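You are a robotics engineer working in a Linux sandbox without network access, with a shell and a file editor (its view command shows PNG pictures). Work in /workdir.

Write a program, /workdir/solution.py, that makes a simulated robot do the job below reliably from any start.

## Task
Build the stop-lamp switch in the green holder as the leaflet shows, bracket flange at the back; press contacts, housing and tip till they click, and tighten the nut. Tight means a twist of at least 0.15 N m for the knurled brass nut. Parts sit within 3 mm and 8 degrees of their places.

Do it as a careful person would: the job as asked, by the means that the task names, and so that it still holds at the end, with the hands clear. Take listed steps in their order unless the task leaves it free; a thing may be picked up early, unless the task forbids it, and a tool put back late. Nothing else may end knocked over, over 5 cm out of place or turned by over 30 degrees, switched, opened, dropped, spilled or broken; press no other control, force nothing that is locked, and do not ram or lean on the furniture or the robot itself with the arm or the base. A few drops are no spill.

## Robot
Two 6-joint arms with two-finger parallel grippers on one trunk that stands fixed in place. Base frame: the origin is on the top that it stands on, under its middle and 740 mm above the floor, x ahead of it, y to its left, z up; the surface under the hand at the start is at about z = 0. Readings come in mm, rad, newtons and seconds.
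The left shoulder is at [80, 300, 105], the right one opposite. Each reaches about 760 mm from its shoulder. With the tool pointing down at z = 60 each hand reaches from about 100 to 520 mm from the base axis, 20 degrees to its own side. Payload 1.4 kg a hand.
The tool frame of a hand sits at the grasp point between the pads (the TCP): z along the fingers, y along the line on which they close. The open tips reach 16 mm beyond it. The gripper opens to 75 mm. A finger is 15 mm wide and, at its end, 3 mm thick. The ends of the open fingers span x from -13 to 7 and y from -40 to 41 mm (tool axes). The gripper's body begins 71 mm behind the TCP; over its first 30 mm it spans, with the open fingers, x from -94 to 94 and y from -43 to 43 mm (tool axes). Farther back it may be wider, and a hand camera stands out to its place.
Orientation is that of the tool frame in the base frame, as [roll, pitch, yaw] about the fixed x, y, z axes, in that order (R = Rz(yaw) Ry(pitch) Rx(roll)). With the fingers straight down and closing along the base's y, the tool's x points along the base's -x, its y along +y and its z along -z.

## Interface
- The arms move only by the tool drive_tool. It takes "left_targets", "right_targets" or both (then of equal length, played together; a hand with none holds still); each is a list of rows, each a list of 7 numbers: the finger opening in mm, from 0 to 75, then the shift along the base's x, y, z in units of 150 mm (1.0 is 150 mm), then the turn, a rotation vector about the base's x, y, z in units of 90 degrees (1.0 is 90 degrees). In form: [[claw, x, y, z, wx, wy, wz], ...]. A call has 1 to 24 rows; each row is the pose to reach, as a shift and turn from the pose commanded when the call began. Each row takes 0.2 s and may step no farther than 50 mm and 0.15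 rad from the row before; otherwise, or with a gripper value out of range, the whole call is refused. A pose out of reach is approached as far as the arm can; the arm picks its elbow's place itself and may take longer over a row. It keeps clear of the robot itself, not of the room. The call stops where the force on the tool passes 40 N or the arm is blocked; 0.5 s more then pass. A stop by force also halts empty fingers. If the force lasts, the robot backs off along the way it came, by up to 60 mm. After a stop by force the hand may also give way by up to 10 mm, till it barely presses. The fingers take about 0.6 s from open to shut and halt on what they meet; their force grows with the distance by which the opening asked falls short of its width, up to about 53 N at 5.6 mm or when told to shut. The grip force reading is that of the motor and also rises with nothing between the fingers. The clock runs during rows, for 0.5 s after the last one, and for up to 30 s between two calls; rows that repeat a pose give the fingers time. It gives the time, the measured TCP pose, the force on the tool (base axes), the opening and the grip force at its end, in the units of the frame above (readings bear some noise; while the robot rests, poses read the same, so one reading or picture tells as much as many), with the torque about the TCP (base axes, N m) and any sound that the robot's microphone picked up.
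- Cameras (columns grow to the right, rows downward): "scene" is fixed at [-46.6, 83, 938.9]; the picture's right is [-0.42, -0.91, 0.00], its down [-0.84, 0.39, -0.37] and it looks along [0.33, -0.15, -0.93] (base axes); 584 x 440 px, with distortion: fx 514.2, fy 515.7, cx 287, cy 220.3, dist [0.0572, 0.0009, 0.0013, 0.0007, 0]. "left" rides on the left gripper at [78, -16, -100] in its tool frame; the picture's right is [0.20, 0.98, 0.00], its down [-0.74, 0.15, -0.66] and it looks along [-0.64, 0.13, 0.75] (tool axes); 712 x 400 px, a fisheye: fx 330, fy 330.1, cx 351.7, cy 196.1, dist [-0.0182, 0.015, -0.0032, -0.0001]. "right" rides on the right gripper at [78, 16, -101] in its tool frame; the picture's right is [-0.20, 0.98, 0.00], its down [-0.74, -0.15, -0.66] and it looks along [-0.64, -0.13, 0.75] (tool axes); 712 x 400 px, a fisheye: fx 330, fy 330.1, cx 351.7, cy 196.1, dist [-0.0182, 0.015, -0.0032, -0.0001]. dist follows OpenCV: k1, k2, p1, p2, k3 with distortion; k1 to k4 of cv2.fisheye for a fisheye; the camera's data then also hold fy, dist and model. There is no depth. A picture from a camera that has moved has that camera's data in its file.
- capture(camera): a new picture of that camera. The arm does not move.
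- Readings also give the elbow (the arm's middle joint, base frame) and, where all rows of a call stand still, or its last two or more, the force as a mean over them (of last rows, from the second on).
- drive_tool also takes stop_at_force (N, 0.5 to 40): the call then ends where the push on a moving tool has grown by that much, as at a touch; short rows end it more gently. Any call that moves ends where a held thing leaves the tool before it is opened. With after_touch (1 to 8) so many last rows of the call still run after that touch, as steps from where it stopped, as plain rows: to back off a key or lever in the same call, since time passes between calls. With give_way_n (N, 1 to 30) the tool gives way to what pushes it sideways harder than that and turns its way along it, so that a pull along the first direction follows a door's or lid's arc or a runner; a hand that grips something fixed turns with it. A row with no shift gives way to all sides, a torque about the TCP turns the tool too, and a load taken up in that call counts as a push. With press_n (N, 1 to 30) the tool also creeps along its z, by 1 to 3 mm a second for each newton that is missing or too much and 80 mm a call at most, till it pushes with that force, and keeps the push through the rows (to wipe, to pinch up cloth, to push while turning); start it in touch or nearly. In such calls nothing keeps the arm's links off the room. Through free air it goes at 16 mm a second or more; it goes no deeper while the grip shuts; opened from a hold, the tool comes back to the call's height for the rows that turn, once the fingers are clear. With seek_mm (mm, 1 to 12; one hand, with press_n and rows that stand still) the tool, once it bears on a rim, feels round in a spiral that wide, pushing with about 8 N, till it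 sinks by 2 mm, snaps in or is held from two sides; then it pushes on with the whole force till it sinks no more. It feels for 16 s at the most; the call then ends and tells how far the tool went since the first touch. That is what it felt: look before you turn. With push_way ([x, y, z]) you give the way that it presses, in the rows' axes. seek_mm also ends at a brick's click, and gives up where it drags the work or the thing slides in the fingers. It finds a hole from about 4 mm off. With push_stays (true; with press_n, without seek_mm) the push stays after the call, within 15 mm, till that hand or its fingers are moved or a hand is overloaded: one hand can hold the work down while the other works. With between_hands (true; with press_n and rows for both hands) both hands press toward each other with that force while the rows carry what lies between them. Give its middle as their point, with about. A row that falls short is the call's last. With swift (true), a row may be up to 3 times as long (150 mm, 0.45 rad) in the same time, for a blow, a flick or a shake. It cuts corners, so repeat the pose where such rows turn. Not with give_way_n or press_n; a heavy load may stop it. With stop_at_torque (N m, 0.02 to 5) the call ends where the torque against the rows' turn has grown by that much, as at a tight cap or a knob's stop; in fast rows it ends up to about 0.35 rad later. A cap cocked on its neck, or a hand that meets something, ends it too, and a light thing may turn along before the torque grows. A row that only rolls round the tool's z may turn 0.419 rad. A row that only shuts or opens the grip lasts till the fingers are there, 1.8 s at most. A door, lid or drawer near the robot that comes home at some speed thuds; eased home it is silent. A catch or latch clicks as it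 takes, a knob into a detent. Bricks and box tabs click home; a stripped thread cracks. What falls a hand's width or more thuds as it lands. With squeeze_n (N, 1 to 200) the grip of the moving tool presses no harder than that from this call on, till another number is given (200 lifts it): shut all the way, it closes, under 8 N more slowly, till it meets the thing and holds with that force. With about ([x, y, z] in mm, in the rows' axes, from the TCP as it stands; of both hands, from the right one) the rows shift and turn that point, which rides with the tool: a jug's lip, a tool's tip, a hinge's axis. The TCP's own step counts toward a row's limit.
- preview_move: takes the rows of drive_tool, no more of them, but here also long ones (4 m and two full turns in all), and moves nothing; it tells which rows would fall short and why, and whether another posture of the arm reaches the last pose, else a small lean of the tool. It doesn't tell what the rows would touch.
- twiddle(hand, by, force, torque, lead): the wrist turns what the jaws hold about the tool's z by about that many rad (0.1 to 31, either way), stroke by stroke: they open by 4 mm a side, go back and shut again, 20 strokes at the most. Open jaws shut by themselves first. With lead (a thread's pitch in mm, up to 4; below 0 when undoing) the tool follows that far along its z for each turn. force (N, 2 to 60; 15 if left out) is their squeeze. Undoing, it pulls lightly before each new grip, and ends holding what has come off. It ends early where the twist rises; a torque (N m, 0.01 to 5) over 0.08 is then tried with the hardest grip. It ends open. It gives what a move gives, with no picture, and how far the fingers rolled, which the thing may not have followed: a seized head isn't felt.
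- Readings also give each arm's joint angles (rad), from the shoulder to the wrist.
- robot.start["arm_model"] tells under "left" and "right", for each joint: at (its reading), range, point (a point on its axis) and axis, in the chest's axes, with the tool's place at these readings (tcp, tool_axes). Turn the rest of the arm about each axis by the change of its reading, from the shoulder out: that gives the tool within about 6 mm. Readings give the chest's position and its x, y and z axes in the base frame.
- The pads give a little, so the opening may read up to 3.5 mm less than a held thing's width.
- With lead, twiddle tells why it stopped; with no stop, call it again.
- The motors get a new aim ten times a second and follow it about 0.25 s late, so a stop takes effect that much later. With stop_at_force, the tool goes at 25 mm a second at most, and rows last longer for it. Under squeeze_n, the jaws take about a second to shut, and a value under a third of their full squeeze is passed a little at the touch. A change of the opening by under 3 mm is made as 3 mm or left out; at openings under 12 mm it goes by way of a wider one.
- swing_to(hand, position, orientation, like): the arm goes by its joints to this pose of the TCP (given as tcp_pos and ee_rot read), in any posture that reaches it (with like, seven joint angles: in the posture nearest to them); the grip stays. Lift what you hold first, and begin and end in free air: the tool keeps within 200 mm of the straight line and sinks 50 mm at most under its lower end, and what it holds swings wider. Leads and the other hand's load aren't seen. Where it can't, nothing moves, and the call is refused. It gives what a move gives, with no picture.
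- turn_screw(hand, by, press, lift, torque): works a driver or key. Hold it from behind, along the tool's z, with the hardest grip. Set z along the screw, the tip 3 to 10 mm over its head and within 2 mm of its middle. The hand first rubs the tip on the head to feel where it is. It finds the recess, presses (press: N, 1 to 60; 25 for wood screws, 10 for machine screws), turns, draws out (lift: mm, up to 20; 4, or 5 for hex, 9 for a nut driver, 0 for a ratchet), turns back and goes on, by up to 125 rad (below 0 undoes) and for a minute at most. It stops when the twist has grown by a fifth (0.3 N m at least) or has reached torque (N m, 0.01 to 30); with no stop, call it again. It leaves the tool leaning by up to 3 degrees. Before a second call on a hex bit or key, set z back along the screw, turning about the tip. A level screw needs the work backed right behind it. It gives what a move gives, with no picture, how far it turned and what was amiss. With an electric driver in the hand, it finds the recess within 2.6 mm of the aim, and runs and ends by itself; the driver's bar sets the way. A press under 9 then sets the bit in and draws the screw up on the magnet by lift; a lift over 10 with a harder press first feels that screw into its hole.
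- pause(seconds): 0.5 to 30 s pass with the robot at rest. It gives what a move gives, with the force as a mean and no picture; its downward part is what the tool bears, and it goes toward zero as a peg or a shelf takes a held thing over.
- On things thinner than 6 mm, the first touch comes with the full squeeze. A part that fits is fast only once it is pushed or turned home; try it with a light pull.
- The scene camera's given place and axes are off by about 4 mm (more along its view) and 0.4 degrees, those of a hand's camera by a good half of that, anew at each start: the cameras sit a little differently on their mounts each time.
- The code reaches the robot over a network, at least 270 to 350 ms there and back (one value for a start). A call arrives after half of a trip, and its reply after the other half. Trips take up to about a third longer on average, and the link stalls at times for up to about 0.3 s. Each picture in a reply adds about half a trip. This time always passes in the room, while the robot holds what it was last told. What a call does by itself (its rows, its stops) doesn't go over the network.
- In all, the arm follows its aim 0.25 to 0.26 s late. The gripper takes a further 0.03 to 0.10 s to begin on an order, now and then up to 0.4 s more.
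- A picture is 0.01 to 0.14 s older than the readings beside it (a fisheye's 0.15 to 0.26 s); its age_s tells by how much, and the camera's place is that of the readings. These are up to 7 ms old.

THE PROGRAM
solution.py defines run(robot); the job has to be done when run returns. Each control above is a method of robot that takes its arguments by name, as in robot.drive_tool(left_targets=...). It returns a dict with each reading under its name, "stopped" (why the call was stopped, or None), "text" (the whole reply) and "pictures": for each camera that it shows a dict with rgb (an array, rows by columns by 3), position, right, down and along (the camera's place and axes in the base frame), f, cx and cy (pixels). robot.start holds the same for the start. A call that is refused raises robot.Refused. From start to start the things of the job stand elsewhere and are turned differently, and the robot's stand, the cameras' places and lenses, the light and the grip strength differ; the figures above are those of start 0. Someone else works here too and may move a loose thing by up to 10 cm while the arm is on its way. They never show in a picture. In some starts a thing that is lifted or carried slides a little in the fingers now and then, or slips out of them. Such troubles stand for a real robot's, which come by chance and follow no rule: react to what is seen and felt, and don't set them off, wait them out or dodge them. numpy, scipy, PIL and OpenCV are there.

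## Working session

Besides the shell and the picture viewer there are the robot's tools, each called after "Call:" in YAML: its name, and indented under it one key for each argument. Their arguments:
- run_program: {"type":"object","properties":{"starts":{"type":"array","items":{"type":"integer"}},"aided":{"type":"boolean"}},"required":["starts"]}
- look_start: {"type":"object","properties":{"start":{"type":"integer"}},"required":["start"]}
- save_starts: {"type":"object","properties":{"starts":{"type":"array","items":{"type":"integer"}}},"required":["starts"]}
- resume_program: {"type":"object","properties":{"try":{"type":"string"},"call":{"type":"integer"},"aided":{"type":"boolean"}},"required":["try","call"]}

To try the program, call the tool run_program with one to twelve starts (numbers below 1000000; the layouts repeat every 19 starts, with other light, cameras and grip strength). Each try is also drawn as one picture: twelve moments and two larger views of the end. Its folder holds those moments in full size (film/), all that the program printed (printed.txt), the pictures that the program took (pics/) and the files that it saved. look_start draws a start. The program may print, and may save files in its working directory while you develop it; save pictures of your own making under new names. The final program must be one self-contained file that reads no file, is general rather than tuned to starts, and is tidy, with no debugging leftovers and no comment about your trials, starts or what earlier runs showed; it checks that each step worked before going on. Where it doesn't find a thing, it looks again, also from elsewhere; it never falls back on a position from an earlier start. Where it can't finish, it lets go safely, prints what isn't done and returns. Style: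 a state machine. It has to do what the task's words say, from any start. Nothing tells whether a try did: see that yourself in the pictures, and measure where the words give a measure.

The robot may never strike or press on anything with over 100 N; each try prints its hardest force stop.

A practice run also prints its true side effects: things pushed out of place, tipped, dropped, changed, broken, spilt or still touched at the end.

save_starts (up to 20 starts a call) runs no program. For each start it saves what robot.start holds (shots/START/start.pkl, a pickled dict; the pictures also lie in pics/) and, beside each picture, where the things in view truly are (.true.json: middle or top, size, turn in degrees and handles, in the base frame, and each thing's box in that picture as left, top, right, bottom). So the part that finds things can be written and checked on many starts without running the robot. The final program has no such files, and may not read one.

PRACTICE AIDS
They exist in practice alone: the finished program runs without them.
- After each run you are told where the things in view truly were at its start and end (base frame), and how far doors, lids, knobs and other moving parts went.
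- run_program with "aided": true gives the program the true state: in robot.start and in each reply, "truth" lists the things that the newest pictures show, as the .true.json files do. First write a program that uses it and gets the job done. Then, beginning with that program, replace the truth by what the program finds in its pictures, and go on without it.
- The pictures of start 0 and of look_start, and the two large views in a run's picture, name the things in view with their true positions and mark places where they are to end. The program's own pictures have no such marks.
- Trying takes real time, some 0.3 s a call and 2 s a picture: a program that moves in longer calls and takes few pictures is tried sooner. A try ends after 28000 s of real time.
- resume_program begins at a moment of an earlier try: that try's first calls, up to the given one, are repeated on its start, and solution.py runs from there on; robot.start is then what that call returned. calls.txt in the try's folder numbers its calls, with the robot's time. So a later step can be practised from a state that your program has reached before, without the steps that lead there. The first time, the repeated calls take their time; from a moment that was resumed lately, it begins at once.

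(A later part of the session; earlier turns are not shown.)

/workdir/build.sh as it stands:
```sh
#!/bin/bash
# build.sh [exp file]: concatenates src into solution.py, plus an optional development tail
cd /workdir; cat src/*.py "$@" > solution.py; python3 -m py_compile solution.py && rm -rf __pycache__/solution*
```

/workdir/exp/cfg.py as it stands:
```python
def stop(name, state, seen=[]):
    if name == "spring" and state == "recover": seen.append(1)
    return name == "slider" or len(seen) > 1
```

```bash
cd /workdir && sed -n 420,760p src/i_job.py
```

```text
    def recover(self):
        """Gets the hands clear and goes on from what is then known."""
        bench = self.bench
        if not self.surveyed:
            for arm in (bench.right, bench.left):
                arm.travel([bench.parking(arm)])
            return self.set_up
        arm = self.hold.arm if self.hold else min((bench.right, bench.left), key=lambda arm: arm.tool[2, 3])
        if self.hold and not self.threaded:
            bench.shunned.append(self.hold.tool)
        if arm.side in bench.held and self.gripping(arm):
            if self.withdraw(arm):
                self.jams += 1
                self.goal = self.goal if self.jams < 2 else None
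                return self.carry
            if self.hold.site.final and self.rise() < 2:
                return self.release
        if arm.side in bench.held:
            self.forget_part(carry(self.part(), self.step.kind.centre))
            del bench.held[arm.side]
        arm.set_grip(max(arm.grip, arm.opening + 5, self.hold.opening if self.hold else 0, 50 * self.threaded))
        self.withdraw(arm)
        if self.threaded:
            return self.reach_nut
        self.forget_part()
        return self.audit

    def audit(self):
        """Looks at the holder: the part may be in it, and loose parts that have left it go back on the list."""
        views = self.look_at_holder()
        if self.hold and self.in_place(self.step, views, least=0.42, sure=self.clicked):
            return self.reach_nut if self.step.name == "nut" else self.tick_off
        while self.done and views and self.step.name not in self.bench.things:
            step = STEPS[len(self.done) - 1]
            if step.push or step.name == "nut" or self.in_place(step, views):
                break
            self.todo.insert(0, step)
            self.done.pop()
        return self.find

    def give_up(self):
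        """Lets go of what a hand still holds."""
        if self.hold and self.hold.arm.side in self.bench.held:
            self.withdraw(self.hold.arm)
            self.let_fall()
        return self.park

    def park(self):
        """Takes both hands away."""
        bench = self.bench
        for arm in (bench.left, bench.right):
            if self.surveyed:
                self.withdraw(arm)
                bench.go(arm, bench.parking(arm))
        return None

    # ------------------------------------------------------------------------ looking

    def map_floor(self, views):
        bench = self.bench
        for view in views:
            bench.floor.carve(view)
        for thing in bench.things.values():
            bench.floor.explain(*thing)
        bench.floor.update(bench.holder[0, 3] + 50)

    def forget_part(self, point=None, step=None):
        """Drops the known pose of a step's part, but keeps in mind where to look for it."""
        step = step or self.step
        if step.name in self.bench.things:
            self.leads[step.name][:1] = [carry(self.bench.things.pop(step.name)[1], step.kind.centre)]
        if point is not None:
            self.leads[step.name][:1] = [point]

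    def review(self, view):
        """Follows or forgets the parts on the table, near the missing one, that have left their places."""
        bench = self.bench
        for step, lead in itertools.product(self.todo[1:], self.leads[self.step.name][:1]):
            if step.name not in bench.things:
                continue
            kind, place = step.kind, bench.things[step.name][1]
            centre = carry(place, kind.centre)
            if norm(centre - lead) > 80 or bench.support(centre) > 1 or view_merit(view, kind, centre) < 0.8:
                continue
            if Finder(bench, view, kind, step.name, centre, 3).refind(place)[0] < 0.25:
                self.forget_part(step=step)
                for score, place in locate(bench, [view], kind, step.name, kind.rests)[:1]:
                    if score > 0.6:
                        bench.put(step.name, kind.shape, place)
                note("review", step.name, step.name in bench.things and show_pose(bench, place))  # dev

    def sight(self, arm):
        """The pose of the step's part in a new picture; it has to lie about where it lay.

        Its height is known better than the hand's, so a difference in height goes to the hand.
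        Which way round it lies is settled by the marks in all the pictures of it.
        """
        bench, step, kind = self.bench, self.step, self.step.kind
        view, old = bench.look(arm), bench.things[step.name][1]
        register(bench, view)
        centre = carry(old, kind.centre)
        finder = Finder(bench, view, kind, step.name, centre, 8)
        remote = min(norm(centre - place[:3, 3]) for _, place in bench.fixtures()) if view.registered else np.inf
        slack, found = [2, 2, np.clip(0.009 * remote, 0.4, 1.4)], []
        for start in [old] + [old @ double for double in kind.doubles]:
            firmness = stiffness(slack, kind.play(start, 0.012), pivot=centre - start[:3, 3])
            place = hunt([view], kind, start, firmness, finder.others).pose
            found.append((finder.marked(place) if kind.doubles else 0, place))
        marks, place = found[0]
        rival_marks, rival = max(found[1:] or found, key=lambda f: f[0])
        self.conviction = min(20, self.conviction + marks - rival_marks)
        if self.conviction < 0:
            place, self.conviction = rival, FIRST_CONVICTION - self.conviction
        score, moved = finder.score(place), carry(place, kind.centre) - centre
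        note("sight", round(score, 2), [round(f[0]) for f in found] * bool(kind.doubles), view.registered, show(gap(place, old)))  # dev
        snap(self, [view], [(step.kind.shape, place)])  # dev
        if score < np.interp(norm(moved), (2, 4.5), (0.28, 0.45)):
            raise Trouble("it isn't where it was")
        arm.correct(-moved[2] * Z)
        bench.put(step.name, kind.shape, shifted(place, -moved[2] * Z))
        return bench.things[step.name][1]

    def allowance(self):
        """How far a part well off the ground is taken to lie from where one camera sees it, in the tool's axes."""
        hold = self.hold
        return self.shy * unit(hold.arm.mount[:3, 3] - TIP * Z) * (self.headroom(hold.tool) > 6 and not self.misses)

    def gripping(self, arm):
        return arm.opening > max(1.0, 0.3 * self.hold.grip.width)

    def grip(self):
        """The grip that the hand has, as last measured."""
        return Grip(inverse(self.bench.held[self.hold.arm.side][1]), self.hold.grip.width)

    def weigh(self, arm, views):
        """Measures how the part sits in the fingers; a grip that proves too deep makes the next one shyer."""
        bench, step = self.bench, self.step
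        if not self.gripping(arm):
            raise Trouble("it has left the fingers")
        tool, place = arm.tool, arm.tool @ bench.held[arm.side][1]
        pivot, others = carry(tool, (TIP - 3) * Z) - place[:3, 3], bench.near(place[:3, 3], 150)
        fits, roll = [], 0.12 if step.kind.shape.sheets else 0.045
        for slack in (0.7 * len(views), 3, 5):
            firmness = stiffness([slack, 0.6, slack], [roll, 0.05 * slack, roll], tool[:3, :3], pivot)
            fits.append(hunt(views, step.kind, place, firmness, others))
            fit = fits[-1]; note("weigh", len(views), round(fit.agreement, 2), round(fit.colour, 2), fit.count, show(gap(inverse(tool) @ fit.pose, inverse(tool) @ place)), arm.opening)  # dev
            if fits[-1].agreement > 0.55:
                break
        most = max(1, *(fit.count for fit in fits))
        fit = max(fits, key=lambda fit: fit.agreement * (fit.count / most) ** 0.3 - 0.06 * fits.index(fit))
        snap(self, views, [(step.kind.shape, fit.pose)])  # dev
        if fit.agreement > 0.3:
            bench.held[arm.side] = (step.kind.shape, inverse(tool) @ fit.pose)
            before, now = (norm(carry(at, step.kind.centre) - views[0].eye) for at in (place, fit.pose))
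            self.shy = np.clip(self.shy + 0.6 * (before - now) * (len(views) > 1), 0, 3.5)

    def watch(self):
        """Pictures of the holder from the right hand and, if it is there, from the left."""
        bench, views = self.bench, []
        for arm in (bench.right, bench.left)[:1 + self.watching]:
            view = bench.look(arm)
            if register(bench, view, ("holder",)) or arm is bench.right:
                views.append(view)
        return views

    def observe(self):
        """Measures the held part and the parts that it has to meet."""
        bench, step = self.bench, self.step
        views = self.watch()
        for name in sorted({step.host} | {gate[1] for gate in step.gates}):
            if name != "holder":
                shape, place = bench.things[name]
                others = bench.near(place[:3, 3], 90, (name,)) + bench.loads()
                fit = fit_thing(views, shape, place, stiffness([0.4, 0.4, 0.2], 0.01), others, NARROW)
                note("host", name, round(fit.agreement, 2), fit.count, show(gap(fit.pose, place)))  # dev
                bench.put(name, shape, fit.pose)
        self.weigh(bench.right, views)

    def look_at_holder(self):
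        self.watching = False
        return list(look_round(self.bench, carry(self.bench.holder, 35 * Z), 190, int(self.tries)))

    def in_place(self, step, views, sure=False, least=0.3):
        """Measures a part at its seat; whether it sits there. It stays known if it shows just above."""
        bench, seat = self.bench, self.seat(step)
        firmness = stiffness([1, 1, 2.5], [0.05, 0.05, 0.05 if step.kind.fold else 0.002])
        self.forget_part(step=step)
        for rise in (0, 6):
            fit = hunt(views, step.kind, shifted(seat, rise * Z), firmness, bench.near(seat[:3, 3], 60, (step.name,)))
            note("check", step.name, round(fit.agreement, 2), round(fit.colour, 2), fit.count, show(gap(fit.pose, seat)), show_pose(bench, fit.pose))  # dev
            snap(self, views, [(step.kind.shape, fit.pose)])  # dev
            off = np.abs(gap(fit.pose, seat))
            near = norm(off[:2]) < 2.5 and off[2] < (1.5 if step.push else 3) and off[3:].max() < 9 * DEG
            sits = near and fit.agreement > 0.35 and fit.colour > least
            if sits or sure or (fit.agreement > 0.55 and fit.colour > 0.45):
                bench.put(step.name, step.kind.shape, seat if sure and not sits else fit.pose)
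                return sits or sure
        return False

    # ------------------------------------------------------------------------ where the part belongs

    def seat(self, step=None):
        """The pose in which a step's part belongs, on its host as that stands."""
        things, step = self.bench.things, step or self.step
        frame = things["housing" if "housing" in self.done else "base" if self.done else "holder"][1]
        yaw = heading(self.bench.holder[:3, 0])
        yaw += wrap(heading(frame[:3, 0]) - yaw, np.pi)
        return pose(self.point_of(step.host, step.seat), turn(Z * (yaw + step.yaw)))

    def point_of(self, name, point):
        return carry(self.bench.things[name][1], point)

    def gates(self):
        """For each gate, how far above the seat the part meets it, and the part's pose there."""
        seat, result = self.seat(), []
        for height, name, point in self.step.gates:
            place = pose(self.point_of(name, point) - height * Z, seat[:3, :3])
            result.append((place[2, 3] - seat[2, 3], place @ self.hold.twin))
        return result

    def seat_site(self):
        step, seat = self.step, self.seat()
        rise = self.point_of(*step.gates[0][1:])[2] - seat[2, 3]
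        return Site(step.name, step.kind, seat, rise + 9, step.drop, final=True, lean_cost=3 if step.push else 1.5)

    # ------------------------------------------------------------------------ the nut

    def nut_tool(self, angle):
        """The tool's pose on the nut, an angle into a stroke."""
        place, arm = self.bench.things["nut"][1], self.bench.right
        yaw = heading(place[:3, 3] - arm.base) + STROKE / 2 - angle
        return pose(place[:3, 3] + (TIP + 3) * Z, turn(Z * yaw) @ FINGERS_DOWN)

    def grip_nut(self, squeeze):
        arm = self.bench.right
        arm.glide(self.nut_tool(-0.04), 0.7)
        arm.settle(self.nut_tool(0), 1.3)
        arm.set_grip(0, squeeze_n=squeeze)
        if not 19 < arm.opening < 25:
            raise Trouble("the fingers didn't close on it as planned")

    def nut_height(self):
        """Measures how high the nut stands on the housing."""
        bench, kind = self.bench, self.step.kind
        views, old = self.watch(), bench.things["nut"][1]
        firmness = stiffness([0.3, 0.3, 1.2], [0.02, 0.02, 0.002])
        fit = hunt(views, kind, old, firmness, bench.near(old[:3, 3], 60, ("nut",)))
        height = carry(inverse(bench.things["housing"][1]), fit.pose[:3, 3])[2]
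        snap(self, views, [(kind.shape, fit.pose)])  # dev
        if fit.colour < 0.4:
            raise Trouble("it doesn't show on the housing")
        bench.put("nut", kind.shape, pose(self.point_of("housing", max(height, NUT_DOWN) * Z), old[:3, :3]))
        return height

    # ------------------------------------------------------------------------ moving

    def part(self):
        arm = self.hold.arm
        return arm.tool @ self.bench.held[arm.side][1]

    def approach(self, arm, tool, lift):
        """Goes through free air to a posture well above a pose of the tool."""
        goal = self.bench.over(arm, shifted(tool, lift * Z))
        if goal is None or not self.bench.go(arm, goal):
            raise Trouble("the way there is blocked")

    def withdraw(self, arm, least=0):
        """Lifts the hand straight up, clear of what stands round it; False if what it holds is stuck."""
        bench = self.bench
        ends = carry(arm.tool, FINGER_ENDS)
        if arm.side in bench.held:
            shape, seat = bench.held[arm.side]
            ends = np.vstack([ends, carry(arm.tool @ seat, shape.skin(3))])
        tops = [carry(place, np.vstack(shape.corners))[:, 2].max()
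                for shape, place in bench.near(ends.mean(axis=0), 25, ("mast",))]
        rise = max(least, max([bench.ceiling] + tops) + 12 - ends[:, 2].min())
        top = shifted(arm.tool, rise * Z)
        if arm.side in bench.held and bench.distance(ends) < 1.5 and not arm.draw(min(rise, 14)):
            return False
        arm.glide(top)
        return True

    def dip(self, tool):
        """Comes down to a pose once more; gives the miss."""
        self.hold.arm.settle(shifted(tool, 4 * Z), 1.5)
        return self.hold.arm.settle(tool)

    def headroom(self, tool):
        """How high the open fingers are above what the part lies on."""
        ends = np.vstack([carry(tool @ place, FINGER.corners[0]) for place in finger_places(self.hold.opening)])
        return ends[:, 2].min() - self.bench.support(carry(self.hold.place, self.step.kind.centre))

    def feel_ground(self, lowest):
        """Learns how far the part truly is from the camera by a touch on what it lies on."""
        arm = self.hold.arm
        if not arm.lower(lowest, TIP * Z, min(5, arm.tool[2, 3] - lowest[2, 3] - 2), -7, 1.2, slack=3.2):
            ray = carry(self.hold.place, self.step.kind.centre) - carry(arm.tool, arm.mount[:3, 3])
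            note("ground", self.headroom(arm.tool), arm.force)  # dev
            if -3 < self.headroom(arm.tool) < 6.5:
                aside = ray[:2] * -ray[2] / (ray[2] ** 2 + 0.15 * ray[:2] @ ray[:2])
                arm.correct(np.r_[aside, -1] * (self.headroom(arm.tool) + 0.2))

    def rise(self):
        """How far the held part is above its seat."""
        return self.part()[2, 3] - self.seat()[2, 3]

    def move_part(self, place, trust=0.6):
        arm = self.hold.arm
        arm.glide(place @ inverse(self.bench.held[arm.side][1]), trust)
        moved(place, self.part(), arm.force)  # dev

    def sink(self, place, first, last, stride, trust=0.0):
        """Lowers the part from one height above a pose to another; False where something holds it up."""
        arm = self.hold.arm
        seat = self.bench.held[arm.side][1]
        return arm.lower(place @ inverse(seat), seat[:3, 3], first, last, stride, trust)

    def wriggle(self, place):
        """Stirs a stuck part under a light push; the pose above which it slipped on down, or None."""
        height, swing = self.part()[2, 3] - place[2, 3], 0.25 / self.step.kind.shape.high[:2].max()
        for index, share in enumerate((1, 2, 0, -1, -2, 0)):
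            stirred = nudged(place, np.r_[0.7 * np.cos(2.1 * index), 0.7 * np.sin(2.1 * index), 0, 0, 0, share * swing])
            self.move_part(shifted(stirred, (height - 2.4) * Z), 0.0)
            if self.part()[2, 3] - place[2, 3] < height - 1.3:
                return stirred
        return None

    def let_go(self, place):
        bench, arm = self.bench, self.hold.arm
        arm.set_grip(self.hold.opening)
        del bench.held[arm.side]
        bench.put(self.step.name, self.step.kind.shape, place)
        self.withdraw(arm, 15)


def run(robot):
    Job(robot).run()
```

```bash
cd /workdir && ./build.sh exp/devtail.py && tail -60 solution.py
```

```text
    def persistent_id(s, o):
        if isinstance(o, Proxy): return "robot"
        if isinstance(o, Arm) and not s.arms: return "none"
        if isinstance(o, View): return ("view", view_data(o), {k: v for k, v in o.__dict__.items() if k not in ("tints", "rgb", "blind")})
        return s.ids.get(id(o))
class _U(pickle.Unpickler):
    def persistent_load(s, k):
        if k == "robot": return s.robot
        if k == "none": return None
        if isinstance(k, tuple):
            v = View(k[1]); v.__dict__.update(k[2]); return v
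        return s.reg[k]
def dump(o, path, arms=False):
    with open(path, "wb") as f: _P(f, arms).dump(o)
def load(path, robot=None):
    u = _U(open(path, "rb")); u.robot = robot; u.reg = _registry(); return u.load()
def trace(arm, batch):
    with open("trace.pkl", "ab") as f: pickle.dump(dict(call=Dev.calls, side=arm.side, state=Dev.state, before=arm.command, batch=np.array(batch), read=arm.read, way=arm.way, reply={k: v for k, v in arm.reply.items() if k != "pictures"}), f)
def _setstate(s, d):
    for k, v in (d[1] if isinstance(d, tuple) else d).items(): setattr(s, k, v)
Hold.__setstate__ = _setstate; Site.tips_to = None
class Done(BaseException): pass
def checkpoint(job, state):
    Dev.state = state.__name__; Dev.job = job
    name = job.todo[0].name.replace(" ", "") if job.todo else "end"
    if Dev.state in ("find", "insert", "recover", "give_up", "park", "survey", "put_down", "tighten", "audit", "let_fall"): note("==", Dev.state, name, "t=%.0f cpu=%.0f mem=%.0f" % (job.bench.right.reply["t"], time.process_time(), __import__("resource").getrusage(0).ru_maxrss / 1024))
    if Dev.snaps and Dev.state not in ("run_down", "tick_off", "next_part", "release"):
        os.makedirs("ck", exist_ok=True)
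        dump(dict(job=job, state=Dev.state, calls=Dev.calls), "ck/%04d_%s_%s.pkl" % (Dev.calls, name, Dev.state), True)
    if Dev.stop and Dev.stop(name, Dev.state): raise Done()
class Proxy:
    def __init__(s, robot): s.r, s.start, s.Refused = robot, robot.start, robot.Refused
    def __getattr__(s, k):
        f = getattr(s.r, k)
        def call(**kw):
            Dev.calls += 1
            r = f(**kw)
            if r.get("truth"): Dev.truth = r["truth"]
            if r.get("stopped"): note("STOPPED", k, r["stopped"])
            extra = {a: b for a, b in r.items() if not a.startswith(("left_", "right_", "chest", "right joints", "left joints")) and a not in ("t", "text", "pictures", "stopped", "truth", "taken", "stops so far", "head pan, tilt")}
            if extra: note("EXTRA", k, extra)
            return r
        return call
def run(robot):
    cfg = {}; os.makedirs("ck", exist_ok=True)
    exec(open("/workdir/exp/cfg.py").read(), globals(), cfg)
    Dev.stop = cfg.get("stop"); p = Proxy(robot)
    try:
        if "arm_model" not in robot.start or robot.start["t"] > 0:
            d = load(cfg["resume"], p); job = d["job"]; Dev.calls = d["calls"]
            if "hook" in cfg: cfg["hook"](job)
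            for a in (job.bench.right, job.bench.left): a.__dict__.setdefault("sounds", "")
            job.run(getattr(job, cfg.get("state") or d["state"]))
        else:
            job = Job(p)
            if "patch" in cfg: cfg["patch"](job)
            job.run()
    except Done: pass
    except Exception:
        note(traceback.format_exc()); print(traceback.format_exc()[-900:])
```

Call:
run_program:
  starts: [69,71,77,78,79,75]

```text
start 69: the program ran to its end; ended at 468 s after 246 calls; force stops 0; side effects: none; picture: runs/040_start69/film.png
truly, at the start (base frame, mm): white terminal base middle [412.0, -338.0, 14.0], turned -111.0 degrees; steel spring middle [354.0, -29.0, 7.0], turned 130.0 degrees; yellow slider middle [321.0, -331.0, 8.0], turned 30.0 degrees; black plunger middle [231.0, 70.0, 20.0], turned 156.0 degrees; pedal bracket middle [187.0, -355.0, 2.0], turned 166.0 degrees; steel washer middle [266.0, -323.0, 6.0], turned -100.0 degrees; blue switch housing middle [200.0, -88.0, 26.0], turned 157.0 degrees; knurled brass nut middle [368.0, -225.0, 5.0], turned 160.0 degrees; red rubber tip middle [324.0, -67.0, 6.0], turned -127.0 degrees; fifth switch plunger middle [405.0, 186.0, 31.0], slid to 0.0 (shut 0.0, open 8.0); white door switch middle [402.0, 187.0, 8.0], turned -20.0 degrees; leaflet middle [557.0, 330.0, 133.0], turned -90.0 degrees; third switch plunger middle [325.0, 186.0, 31.0], slid to 0.0 (shut 0.0, open 8.0); white door switch middle [322.0, 187.0, 8.0], turned -20.0 degrees; leaflet middle [560.0, -181.0, 133.0], turned -94.0 degrees; sixth switch plunger middle [406.0, 125.0, 31.0], slid to 0.0 (shut 0.0, open 8.0)
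truly, at the end (base frame, mm): white terminal base middle [318.0, -180.0, 25.0], turned 90.0 degrees; steel spring middle [318.0, -180.0, 36.0], turned 25.0 degrees; yellow slider middle [321.0, -331.0, 8.0], turned 30.0 degrees; black plunger middle [231.0, 70.0, 20.0], turned 156.0 degrees; pedal bracket middle [187.0, -355.0, 2.0], turned 166.0 degrees; steel washer middle [266.0, -323.0, 6.0], turned -100.0 degrees; brass contact middle [318.0, -171.0, 29.0], turned 90.0 degrees; brass contact middle [318.0, -189.0, 29.0], turned 87.0 degrees; blue switch housing middle [200.0, -88.0, 26.0], turned 157.0 degrees; knurled brass nut middle [368.0, -225.0, 5.0], turned 160.0 degrees; red rubber tip middle [324.0, -67.0, 6.0], turned -127.0 degrees; white door switch middle [322.0, 124.0, 8.0], turned -4.0 degrees; white door switch middle [242.0, 124.0, 8.0], turned 1.0 degrees; leaflet middle [560.0, -181.0, 133.0], turned -94.0 degrees; sixth switch plunger middle [406.0, 125.0, 31.0], slid to 0.0 (shut 0.0, open 8.0); white door switch middle [402.0, 124.0, 8.0], turned 7.0 degrees
truly, parts that move: fifth switch plunger slides from 0 (shut) to 8 (open) mm: 0 at the start, 0 to 0 on the way, 0 at the end; third switch plunger slides from 0 (shut) to 8 (open) mm: 0 at the start, 0 to 0 on the way, 0 at the end; sixth switch plunger slides from 0 (shut) to 8 (open) mm: 0 at the start, 0 to 0 on the way, 0 at the end; first switch plunger slides from 0 (shut) to 8 (open) mm: 0 at the start, 0 to 0 on the way, 0 at the end; second switch plunger slides from 0 (shut) to 8 (open) mm: 0 at the start, 0 to 0 on the way, 0 at the end; fourth switch plunger slides from 0 (shut) to 8 (open) mm: 0 at the start, 0 to 0 on the way, 0 at the end

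start 71: the program ran to its end; ended at 426 s after 238 calls; force stops 0; side effects: none; picture: runs/040_start71/film.png
truly, at the start (base frame, mm): white terminal base middle [196.0, -19.0, 14.0], turned -27.0 degrees; steel spring middle [311.0, -238.0, 7.0], turned -58.0 degrees; yellow slider middle [368.0, -140.0, 8.0], turned -44.0 degrees; black plunger middle [222.0, -242.0, 20.0], turned 126.0 degrees; pedal bracket middle [266.0, -135.0, 4.0], turned 51.0 degrees; steel washer middle [270.0, -228.0, 6.0], turned -96.0 degrees; brass contact middle [263.0, 97.0, 20.0], turned -90.0 degrees; blue switch housing middle [365.0, -252.0, 26.0], turned 124.0 degrees; knurled brass nut middle [386.0, 9.0, 5.0], turned 6.0 degrees; red rubber tip middle [332.0, -170.0, 6.0], turned 63.0 degrees; fifth switch plunger middle [405.0, 286.0, 31.0], slid to 0.0 (shut 0.0, open 8.0); white door switch middle [402.0, 287.0, 8.0], turned -20.0 degrees; sixth switch plunger middle [406.0, 225.0, 31.0], slid to 0.0 (shut 0.0, open 8.0); third switch plunger middle [325.0, 286.0, 31.0], slid to 0.0 (shut 0.0, open 8.0); white door switch middle [402.0, 224.0, 8.0], turned 7.0 degrees; white door switch middle [322.0, 287.0, 8.0], turned -20.0 degrees
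truly, at the end (base frame, mm): white terminal base middle [318.0, -80.0, 25.0], turned -90.0 degrees; steel spring middle [318.0, -80.0, 36.0], turned -152.0 degrees; yellow slider middle [368.0, -140.0, 8.0], turned -44.0 degrees; black plunger middle [222.0, -242.0, 20.0], turned 126.0 degrees; pedal bracket middle [266.0, -135.0, 4.0], turned 51.0 degrees; steel washer middle [270.0, -228.0, 6.0], turned -96.0 degrees; brass contact middle [318.0, -71.0, 29.0], turned -92.0 degrees; brass contact middle [318.0, -89.0, 29.0], turned -90.0 degrees; blue switch housing middle [365.0, -252.0, 26.0], turned 124.0 degrees; knurled brass nut middle [386.0, 9.0, 5.0], turned 6.0 degrees; red rubber tip middle [332.0, -170.0, 6.0], turned 63.0 degrees; fourth switch plunger middle [326.0, 224.0, 31.0], slid to 0.0 (shut 0.0, open 8.0); white door switch middle [322.0, 224.0, 8.0], turned -4.0 degrees; leaflet middle [565.0, -89.0, 133.0], turned -85.0 degrees; sixth switch plunger middle [406.0, 225.0, 31.0], slid to 0.0 (shut 0.0, open 8.0); white door switch middle [402.0, 224.0, 8.0], turned 7.0 degrees
truly, parts that move: fifth switch plunger slides from 0 (shut) to 8 (open) mm: 0 at the start, 0 to 0 on the way, 0 at the end; sixth switch plunger slides from 0 (shut) to 8 (open) mm: 0 at the start, 0 to 0 on the way, 0 at the end; third switch plunger slides from 0 (shut) to 8 (open) mm: 0 at the start, 0 to 0 on the way, 0 at the end; first switch plunger slides from 0 (shut) to 8 (open) mm: 0 at the start, 0 to 0 on the way, 0 at the end; second switch plunger slides from 0 (shut) to 8 (open) mm: 0 at the start, 0 to 0 on the way, 0 at the end; fourth switch plunger slides from 0 (shut) to 8 (open) mm: 0 at the start, 0 to 0 on the way, 0 at the end

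start 77: the program ran to its end; ended at 520 s after 280 calls; force stops 0; side effects: none; picture: runs/040_start77/film.png
truly, at the start (base frame, mm): white terminal base middle [363.0, -43.0, 14.0], turned 69.0 degrees; steel spring middle [358.0, 44.0, 7.0], turned 178.0 degrees; yellow slider middle [410.0, 160.0, 8.0], turned -40.0 degrees; black plunger middle [309.0, -36.0, 28.0], turned -43.0 degrees; pedal bracket middle [106.0, -115.0, 2.0], turned 40.0 degrees; steel washer middle [270.0, -228.0, 6.0], turned -99.0 degrees; brass contact middle [263.0, 97.0, 20.0], turned -90.0 degrees; blue switch housing middle [247.0, -88.0, 26.0], turned -145.0 degrees; knurled brass nut middle [326.0, -176.0, 5.0], turned 153.0 degrees; red rubber tip middle [317.0, -325.0, 6.0], turned 109.0 degrees; fifth switch plunger middle [405.0, 286.0, 31.0], slid to 0.0 (shut 0.0, open 8.0); white door switch middle [402.0, 287.0, 8.0], turned -20.0 degrees; sixth switch plunger middle [406.0, 225.0, 31.0], slid to 0.0 (shut 0.0, open 8.0); third switch plunger middle [325.0, 286.0, 31.0], slid to 0.0 (shut 0.0, open 8.0); white door switch middle [402.0, 224.0, 8.0], turned 7.0 degrees; white door switch middle [322.0, 287.0, 8.0], turned -20.0 degrees
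truly, at the end (base frame, mm): white terminal base middle [318.0, -80.0, 25.0], turned 90.0 degrees; steel spring middle [318.0, -80.0, 36.0], turned -30.0 degrees; yellow slider middle [410.0, 160.0, 8.0], turned -40.0 degrees; black plunger middle [309.0, -36.0, 28.0], turned -43.0 degrees; pedal bracket middle [106.0, -115.0, 2.0], turned 40.0 degrees; steel washer middle [270.0, -228.0, 6.0], turned -99.0 degrees; brass contact middle [318.0, -71.0, 29.0], turned -93.0 degrees; brass contact middle [318.0, -89.0, 29.0], turned -91.0 degrees; blue switch housing middle [247.0, -88.0, 26.0], turned -145.0 degrees; knurled brass nut middle [326.0, -176.0, 5.0], turned 153.0 degrees; red rubber tip middle [317.0, -325.0, 6.0], turned 109.0 degrees; white door switch middle [322.0, 224.0, 8.0], turned -4.0 degrees; leaflet middle [566.0, -91.0, 133.0], turned -102.0 degrees; sixth switch plunger middle [406.0, 225.0, 31.0], slid to 0.0 (shut 0.0, open 8.0); white door switch middle [402.0, 224.0, 8.0], turned 7.0 degrees; third switch plunger middle [325.0, 286.0, 31.0], slid to 0.0 (shut 0.0, open 8.0)
truly, parts that move: fifth switch plunger slides from 0 (shut) to 8 (open) mm: 0 at the start, 0 to 0 on the way, 0 at the end; sixth switch plunger slides from 0 (shut) to 8 (open) mm: 0 at the start, 0 to 0 on the way, 0 at the end; third switch plunger slides from 0 (shut) to 8 (open) mm: 0 at the start, 0 to 0 on the way, 0 at the end; first switch plunger slides from 0 (shut) to 8 (open) mm: 0 at the start, 0 to 0 on the way, 0 at the end; second switch plunger slides from 0 (shut) to 8 (open) mm: 0 at the start, 0 to 0 on the way, 0 at the end; fourth switch plunger slides from 0 (shut) to 8 (open) mm: 0 at the start, 0 to 0 on the way, 0 at the end
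spring: it isn't where it was

start 78: the program ran to its end; ended at 460 s after 252 calls; force stops 0; side effects: none; picture: runs/040_start78/film.png
truly, at the start (base frame, mm): white terminal base middle [392.0, -111.0, 14.0], turned 80.0 degrees; steel spring middle [425.0, 156.0, 7.0], turned 83.0 degrees; yellow slider middle [355.0, -7.0, 8.0], turned -172.0 degrees; black plunger middle [351.0, 110.0, 20.0], turned -56.0 degrees; pedal bracket middle [211.0, -85.0, 2.0], turned 139.0 degrees; steel washer middle [267.0, -226.0, 6.0], turned -91.0 degrees; brass contact middle [263.0, 97.0, 20.0], turned -90.0 degrees; blue switch housing middle [260.0, -80.0, 26.0], turned 94.0 degrees; knurled brass nut middle [333.0, -313.0, 5.0], turned 168.0 degrees; red rubber tip middle [154.0, -129.0, 6.0], turned -37.0 degrees; fifth switch plunger middle [405.0, 286.0, 31.0], slid to 0.0 (shut 0.0, open 8.0); white door switch middle [402.0, 287.0, 8.0], turned -20.0 degrees; sixth switch plunger middle [406.0, 225.0, 31.0], slid to 0.0 (shut 0.0, open 8.0); third switch plunger middle [325.0, 286.0, 31.0], slid to 0.0 (shut 0.0, open 8.0); white door switch middle [402.0, 224.0, 8.0], turned 7.0 degrees; white door switch middle [322.0, 287.0, 8.0], turned -20.0 degrees
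truly, at the end (base frame, mm): white terminal base middle [318.0, -80.0, 25.0], turned 90.0 degrees; steel spring middle [317.0, -80.0, 36.0], turned 133.0 degrees; yellow slider middle [355.0, -7.0, 8.0], turned -172.0 degrees; black plunger middle [351.0, 110.0, 20.0], turned -56.0 degrees; pedal bracket middle [211.0, -85.0, 2.0], turned 139.0 degrees; steel washer middle [267.0, -226.0, 6.0], turned -91.0 degrees; brass contact middle [318.0, -71.0, 29.0], turned -93.0 degrees; brass contact middle [318.0, -89.0, 29.0], turned -92.0 degrees; blue switch housing middle [260.0, -80.0, 26.0], turned 94.0 degrees; knurled brass nut middle [333.0, -313.0, 5.0], turned 168.0 degrees; red rubber tip middle [154.0, -129.0, 6.0], turned -37.0 degrees; fourth switch plunger middle [326.0, 224.0, 31.0], slid to 0.0 (shut 0.0, open 8.0); sixth switch plunger middle [406.0, 225.0, 31.0], slid to 0.0 (shut 0.0, open 8.0); white door switch middle [322.0, 224.0, 8.0], turned -4.0 degrees; white door switch middle [402.0, 224.0, 8.0], turned 7.0 degrees; second switch plunger middle [246.0, 224.0, 31.0], slid to 0.0 (shut 0.0, open 8.0)
truly, parts that move: fifth switch plunger slides from 0 (shut) to 8 (open) mm: 0 at the start, 0 to 0 on the way, 0 at the end; sixth switch plunger slides from 0 (shut) to 8 (open) mm: 0 at the start, 0 to 0 on the way, 0 at the end; third switch plunger slides from 0 (shut) to 8 (open) mm: 0 at the start, 0 to 0 on the way, 0 at the end; first switch plunger slides from 0 (shut) to 8 (open) mm: 0 at the start, 0 to 0 on the way, 0 at the end; second switch plunger slides from 0 (shut) to 8 (open) mm: 0 at the start, 0 to 0 on the way, 0 at the end; fourth switch plunger slides from 0 (shut) to 8 (open) mm: 0 at the start, 0 to 0 on the way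, 0 at the end

start 79: the program ran to its end; ended at 449 s after 245 calls; force stops 0; side effects: none; picture: runs/040_start79/film.png
truly, at the start (base frame, mm): white terminal base middle [186.0, -186.0, 14.0], turned -16.0 degrees; steel spring middle [255.0, -49.0, 7.0], turned -43.0 degrees; yellow slider middle [213.0, 143.0, 8.0], turned 58.0 degrees; black plunger middle [409.0, -145.0, 20.0], turned -74.0 degrees; pedal bracket middle [321.0, 13.0, 2.0], turned -171.0 degrees; steel washer middle [261.0, -227.0, 6.0], turned -88.0 degrees; brass contact middle [263.0, 97.0, 20.0], turned -90.0 degrees; brass contact middle [263.0, 59.0, 20.0], turned -90.0 degrees; blue switch housing middle [390.0, 104.0, 26.0], turned -85.0 degrees; knurled brass nut middle [314.0, -338.0, 5.0], turned 99.0 degrees; red rubber tip middle [334.0, 101.0, 6.0], turned 12.0 degrees; fifth switch plunger middle [405.0, 286.0, 31.0], slid to 0.0 (shut 0.0, open 8.0); white door switch middle [402.0, 287.0, 8.0], turned -20.0 degrees; sixth switch plunger middle [406.0, 225.0, 31.0], slid to 0.0 (shut 0.0, open 8.0); third switch plunger middle [325.0, 286.0, 31.0], slid to 0.0 (shut 0.0, open 8.0); white door switch middle [402.0, 224.0, 8.0], turned 7.0 degrees
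truly, at the end (base frame, mm): white terminal base middle [318.0, -80.0, 25.0], turned 90.0 degrees; steel spring middle [318.0, -81.0, 36.0], turned -140.0 degrees; yellow slider middle [213.0, 143.0, 8.0], turned 58.0 degrees; black plunger middle [409.0, -145.0, 20.0], turned -74.0 degrees; pedal bracket middle [321.0, 13.0, 2.0], turned -171.0 degrees; steel washer middle [261.0, -227.0, 6.0], turned -88.0 degrees; brass contact middle [318.0, -71.0, 29.0], turned -91.0 degrees; brass contact middle [318.0, -89.0, 29.0], turned -91.0 degrees; blue switch housing middle [390.0, 104.0, 26.0], turned -85.0 degrees; knurled brass nut middle [314.0, -338.0, 5.0], turned 99.0 degrees; leaflet middle [563.0, -143.0, 133.0], turned -80.0 degrees; white door switch middle [242.0, 224.0, 8.0], turned 1.0 degrees
truly, parts that move: fifth switch plunger slides from 0 (shut) to 8 (open) mm: 0 at the start, 0 to 0 on the way, 0 at the end; sixth switch plunger slides from 0 (shut) to 8 (open) mm: 0 at the start, 0 to 0 on the way, 0 at the end; third switch plunger slides from 0 (shut) to 8 (open) mm: 0 at the start, 0 to 0 on the way, 0 at the end; first switch plunger slides from 0 (shut) to 8 (open) mm: 0 at the start, 0 to 0 on the way, 0 at the end; second switch plunger slides from 0 (shut) to 8 (open) mm: 0 at the start, 0 to 0 on the way, 0 at the end; fourth switch plunger slides from 0 (shut) to 8 (open) mm: 0 at the start, 0 to 0 on the way, 0 at the end

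start 75: the program ran to its end; ended at 490 s after 270 calls; force stops 0; side effects: none; picture: runs/040_start75/film.png
truly, at the start (base frame, mm): white terminal base middle [181.0, 17.0, 14.0], turned 120.0 degrees; steel spring middle [328.0, 25.0, 7.0], turned -5.0 degrees; yellow slider middle [215.0, -53.0, 8.0], turned 30.0 degrees; black plunger middle [420.0, -226.0, 20.0], turned 122.0 degrees; pedal bracket middle [100.0, -88.0, 2.0], turned 9.0 degrees; steel washer middle [263.0, -247.0, 18.0], turned -90.0 degrees; brass contact middle [263.0, 97.0, 20.0], turned -90.0 degrees; blue switch housing middle [337.0, -345.0, 26.0], turned 56.0 degrees; knurled brass nut middle [358.0, -218.0, 5.0], turned 10.0 degrees; red rubber tip middle [343.0, 73.0, 6.0], turned -78.0 degrees; fifth switch plunger middle [405.0, 286.0, 31.0], slid to 0.0 (shut 0.0, open 8.0); white door switch middle [402.0, 287.0, 8.0], turned -20.0 degrees; sixth switch plunger middle [406.0, 225.0, 31.0], slid to 0.0 (shut 0.0, open 8.0); third switch plunger middle [325.0, 286.0, 31.0], slid to 0.0 (shut 0.0, open 8.0); white door switch middle [402.0, 224.0, 8.0], turned 7.0 degrees; white door switch middle [322.0, 287.0, 8.0], turned -20.0 degrees
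truly, at the end (base frame, mm): white terminal base middle [318.0, -80.0, 25.0], turned 89.0 degrees; steel spring middle [318.0, -80.0, 36.0], turned -62.0 degrees; yellow slider middle [215.0, -53.0, 8.0], turned 30.0 degrees; black plunger middle [420.0, -226.0, 20.0], turned 122.0 degrees; pedal bracket middle [100.0, -88.0, 2.0], turned 9.0 degrees; steel washer middle [263.0, -247.0, 18.0], turned -90.0 degrees; brass contact middle [318.0, -71.0, 29.0], turned -91.0 degrees; brass contact middle [318.0, -89.0, 29.0], turned -91.0 degrees; blue switch housing middle [337.0, -345.0, 26.0], turned 56.0 degrees; knurled brass nut middle [358.0, -218.0, 5.0], turned 10.0 degrees; red rubber tip middle [343.0, 73.0, 6.0], turned -78.0 degrees; fourth switch plunger middle [326.0, 224.0, 31.0], slid to 0.0 (shut 0.0, open 8.0); white door switch middle [322.0, 224.0, 8.0], turned -4.0 degrees; leaflet middle [565.0, -143.0, 133.0], turned -90.0 degrees; sixth switch plunger middle [406.0, 225.0, 31.0], slid to 0.0 (shut 0.0, open 8.0); white door switch middle [402.0, 224.0, 8.0], turned 7.0 degrees
truly, parts that move: fifth switch plunger slides from 0 (shut) to 8 (open) mm: 0 at the start, 0 to 0 on the way, 0 at the end; sixth switch plunger slides from 0 (shut) to 8 (open) mm: 0 at the start, 0 to 0 on the way, 0 at the end; third switch plunger slides from 0 (shut) to 8 (open) mm: 0 at the start, 0 to 0 on the way, 0 at the end; first switch plunger slides from 0 (shut) to 8 (open) mm: 0 at the start, 0 to 0 on the way, 0 at the end; second switch plunger slides from 0 (shut) to 8 (open) mm: 0 at the start, 0 to 0 on the way, 0 at the end; fourth switch plunger slides from 0 (shut) to 8 (open) mm: 0 at the start, 0 to 0 on the way, 0 at the end
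```

```bash
cd /workdir; for s in 69 71 77 78 79 75; do echo "--- $s"; awk '/== find spring/{f=1} f' runs/040_start$s/log.txt | grep -E "take|shut|weigh|stall|sunk|check|TROUBLE|STOPPED|carry" | cut -c1-150 | head -40; done
```

```text
--- 69
[214] take 9.5 (1.0 0.8 0.2 | 0.1 -0.1 -0.1)
[216] take 1.0 (-0.4 -0.3 -1.2 | -0.1 0.2 -0.1)
[221] take 0.0 (-0.3 0.5 -0.1 | 0.0 -0.1 -0.2)
[223] shut 7.9 8.2 39.0
[225] weigh 1 0.88 0.72 27 (-0.9 0.0 -0.5 | -0.2 -0.8 -0.0) 7.9
[225] carry {right <0.0 0.4 29.1 t0 y-0> c1.4 lean0 cl0 w8 o13 d7.2 tip[ 0.  -0.8  9.2]}
[230] weigh 2 0.83 0.62 64 (0.5 -0.0 -0.6 | 0.5 0.8 -0.0) 7.9
[234] weigh 2 0.89 0.78 63 (-0.4 0.1 0.3 | 0.3 0.2 -0.0) 7.9
[242] sunk to (-0.2 -0.0 6.9 | -0.1 0.1 -0.2)
[246] check spring 0.86 0.55 110 (-0.0 -0.2 0.1 | 0.9 -0.5 0.0) <0.2 0.3 29.2 t1 y-0>
--- 71
[207] take 9.5 (-0.7 -0.4 -0.8 | 0.2 0.3 0.2)
[209] take 1.0 (0.1 -0.9 -0.5 | -0.2 0.0 0.2)
[214] take 0.0 (-0.3 0.2 -0.4 | 0.2 0.0 0.0)
[216] shut 7.4 8.2 43.7
[218] weigh 1 0.65 0.72 26 (-0.3 -0.2 0.0 | 0.4 -0.9 -0.0) 7.4
[218] carry {right <0.4 0.2 29.1 t0 y30> c1.4 lean0 cl30 w8 o13 d7.2 tip[ 0.  -0.8  9.2]}
[223] weigh 2 0.42 0.83 71 (0.7 0.0 -0.7 | 0.0 0.0 0.0) 7.4
[223] weigh 2 0.47 0.83 72 (0.5 -0.0 -0.3 | -0.1 -0.0 -0.0) 7.4
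[223] weigh 2 0.52 0.83 71 (1.1 0.1 -1.4 | -0.2 -0.8 0.0) 7.4
[227] weigh 2 0.64 0.55 62 (-0.5 0.0 0.5 | -0.0 -0.8 0.0) 7.4
[234] sunk to (-0.1 -0.9 7.9 | 0.0 0.2 -0.1)
[238] check spring 0.72 0.48 101 (-0.1 0.3 -0.3 | 0.1 -0.8 0.0) <0.3 0.6 29.0 t1 y0>
--- 77
[220] TROUBLE take it isn't where it was
[227] check spring 0.39 0.0 132 (1.7 0.7 4.3 | -1.6 2.4 -0.0) <2.1 0.3 33.3 t3 y-0>
[227] check spring 0.46 0.0 135 (1.7 1.0 6.5 | -1.4 2.3 0.0) <2.1 0.6 35.6 t3 y-0>
[241] take 10.1 (0.8 -0.2 0.9 | 0.4 -0.1 -0.0)
[243] take 1.0 (0.2 1.4 0.5 | 0.5 0.1 0.0)
[250] take 0.0 (-0.8 -0.7 -0.9 | -0.2 0.0 -0.2)
[252] shut 7.4 8.2 32.1
[254] weigh 1 0.93 0.85 28 (0.2 0.3 0.5 | -0.4 -1.6 -0.0) 7.4
[254] carry {right <0.4 -0.4 29.1 t0 y15> c1.6 lean8 cl15 w8 o13 d7.2 tip[ 0.  -0.2  9.1]}
[259] weigh 2 0.46 0.9 68 (-0.4 -0.4 0.2 | 1.0 -1.5 0.1) 7.4
[259] weigh 2 0.51 0.88 75 (-2.6 -0.6 3.7 | 1.0 1.5 0.1) 7.4
[259] weigh 2 0.51 0.88 75 (-2.6 -0.5 3.7 | 0.9 1.4 0.1) 7.4
[259] carry {right <0.6 -0.5 29.0 t0 y15> c0.6 lean8 cl16 w8 o13 d2.4 tip[ 0.2  2.2 13.7]}
[262] weigh 2 0.42 0.85 74 (0.2 0.1 -0.3 | 0.0 -1.0 -0.0) 7.4
[262] weigh 2 0.42 0.85 74 (0.2 0.0 -0.4 | 0.1 -1.8 -0.0) 7.4
[262] weigh 2 0.42 0.84 74 (0.2 0.0 -0.5 | 0.1 -2.0 0.0) 7.4
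[266] weigh 2 0.69 0.61 66 (1.6 -0.1 -2.6 | -0.0 2.9 0.1) 7.4
[276] sunk to (-0.2 0.2 3.1 | 0.1 -0.2 0.2)
[280] check spring 0.72 0.59 99 (-0.6 0.0 -0.3 | -1.1 -0.9 -0.0) <0.1 -0.3 28.8 t1 y-0>
--- 78
[217] take 11.7 (0.8 0.7 1.0 | 0.1 -0.1 0.2)
[220] take 1.0 (1.1 0.5 0.7 | 0.4 -0.0 -0.2)
[227] take 0.0 (-0.3 0.2 -1.2 | 0.0 0.0 -0.1)
[229] shut 7.4 8.2 51.8
[231] weigh 1 0.83 0.34 42 (-0.7 -0.0 -0.3 | 0.0 -0.1 -0.0) 7.4
[231] carry {right <0.4 -0.1 29.0 t0 y180> c4.3 lean38 cl180 w8 o13 d2.4 tip[ 0.  -3.4 10.6]}
[235] weigh 2 0.95 0.3 87 (-0.6 -0.0 1.0 | 0.2 -1.3 -0.1) 7.4
[239] weigh 2 0.9 0.44 89 (-0.2 -0.0 0.3 | 0.0 -0.3 -0.0) 7.4
[248] sunk to (-0.3 -0.4 2.4 | -0.3 0.1 0.1)
[252] check spring 0.58 0.69 67 (-0.9 0.4 -2.5 | -0.7 -1.5 -0.0) <-0.6 0.2 26.6 t2 y0>
--- 79
[214] take 9.5 (-0.2 1.2 0.8 | 0.1 -0.2 -0.0)
[216] take 1.0 (-0.2 -0.4 -0.7 | -0.3 0.1 0.2)
[220] take 0.0 (-0.2 -0.3 -0.5 | -0.2 0.3 0.1)
[222] shut 7.6 8.2 42.7
[224] weigh 1 0.73 0.68 41 (-0.2 0.3 0.0 | -0.8 -0.6 0.1) 7.6
[224] carry {right <0.3 -0.4 29.1 t0 y30> c1.4 lean0 cl30 w8 o13 d7.2 tip[ 0.  -0.8  9.2]}
[229] weigh 2 0.72 0.6 91 (-0.2 -0.1 -0.0 | -0.2 -0.5 -0.2) 7.6
[233] weigh 2 0.73 0.47 94 (-0.2 0.1 0.5 | -0.6 -0.4 -0.1) 7.6
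[241] sunk to (0.5 -0.3 7.1 | -0.3 0.1 0.0)
[245] check spring 0.72 0.57 102 (-0.3 -0.1 -0.1 | 0.1 0.3 0.0) <0.1 -0.4 29.0 t0 y-0>
--- 75
[241] take 9.5 (0.2 0.2 1.2 | 0.2 -0.1 0.2)
[243] take 1.0 (0.7 -0.4 -0.7 | -0.0 -0.3 0.1)
[245] take 0.0 (-0.0 -0.1 -0.1 | -0.1 -0.1 -0.1)
[247] shut 7.1 8.2 52.6
[249] weigh 1 0.56 0.65 22 (-1.2 -0.2 -0.5 | 0.3 -1.3 -0.1) 7.1
[249] carry {right <-0.2 0.4 29.0 t0 y30> c1.4 lean0 cl30 w8 o13 d7.2 tip[ 0.  -0.8  9.2]}
[254] weigh 2 0.54 0.77 64 (-0.5 0.1 0.3 | -0.3 -0.7 -0.0) 7.1
[254] weigh 2 0.59 0.75 67 (-1.2 0.2 2.1 | -0.5 1.6 -0.0) 7.1
[258] weigh 2 0.75 0.56 62 (-0.0 0.1 -0.1 | -0.2 -0.5 -0.0) 7.1
[266] sunk to (-0.1 0.8 7.5 | 0.1 -0.0 -0.0)
[270] check spring 0.81 0.51 108 (-0.1 0.0 -0.3 | 1.1 -0.4 -0.0) <0.1 0.0 28.9 t1 y-1>
```

```bash
cd /workdir && : > exp/cfg.py && ./build.sh exp/devtail.py && rm -rf runs/03[0-5]_* runs/039_* && du -sh runs && df -h . | tail -1
```

```text
3.3G	runs
/dev/vda        252G  4.9G   77G   6% /
```

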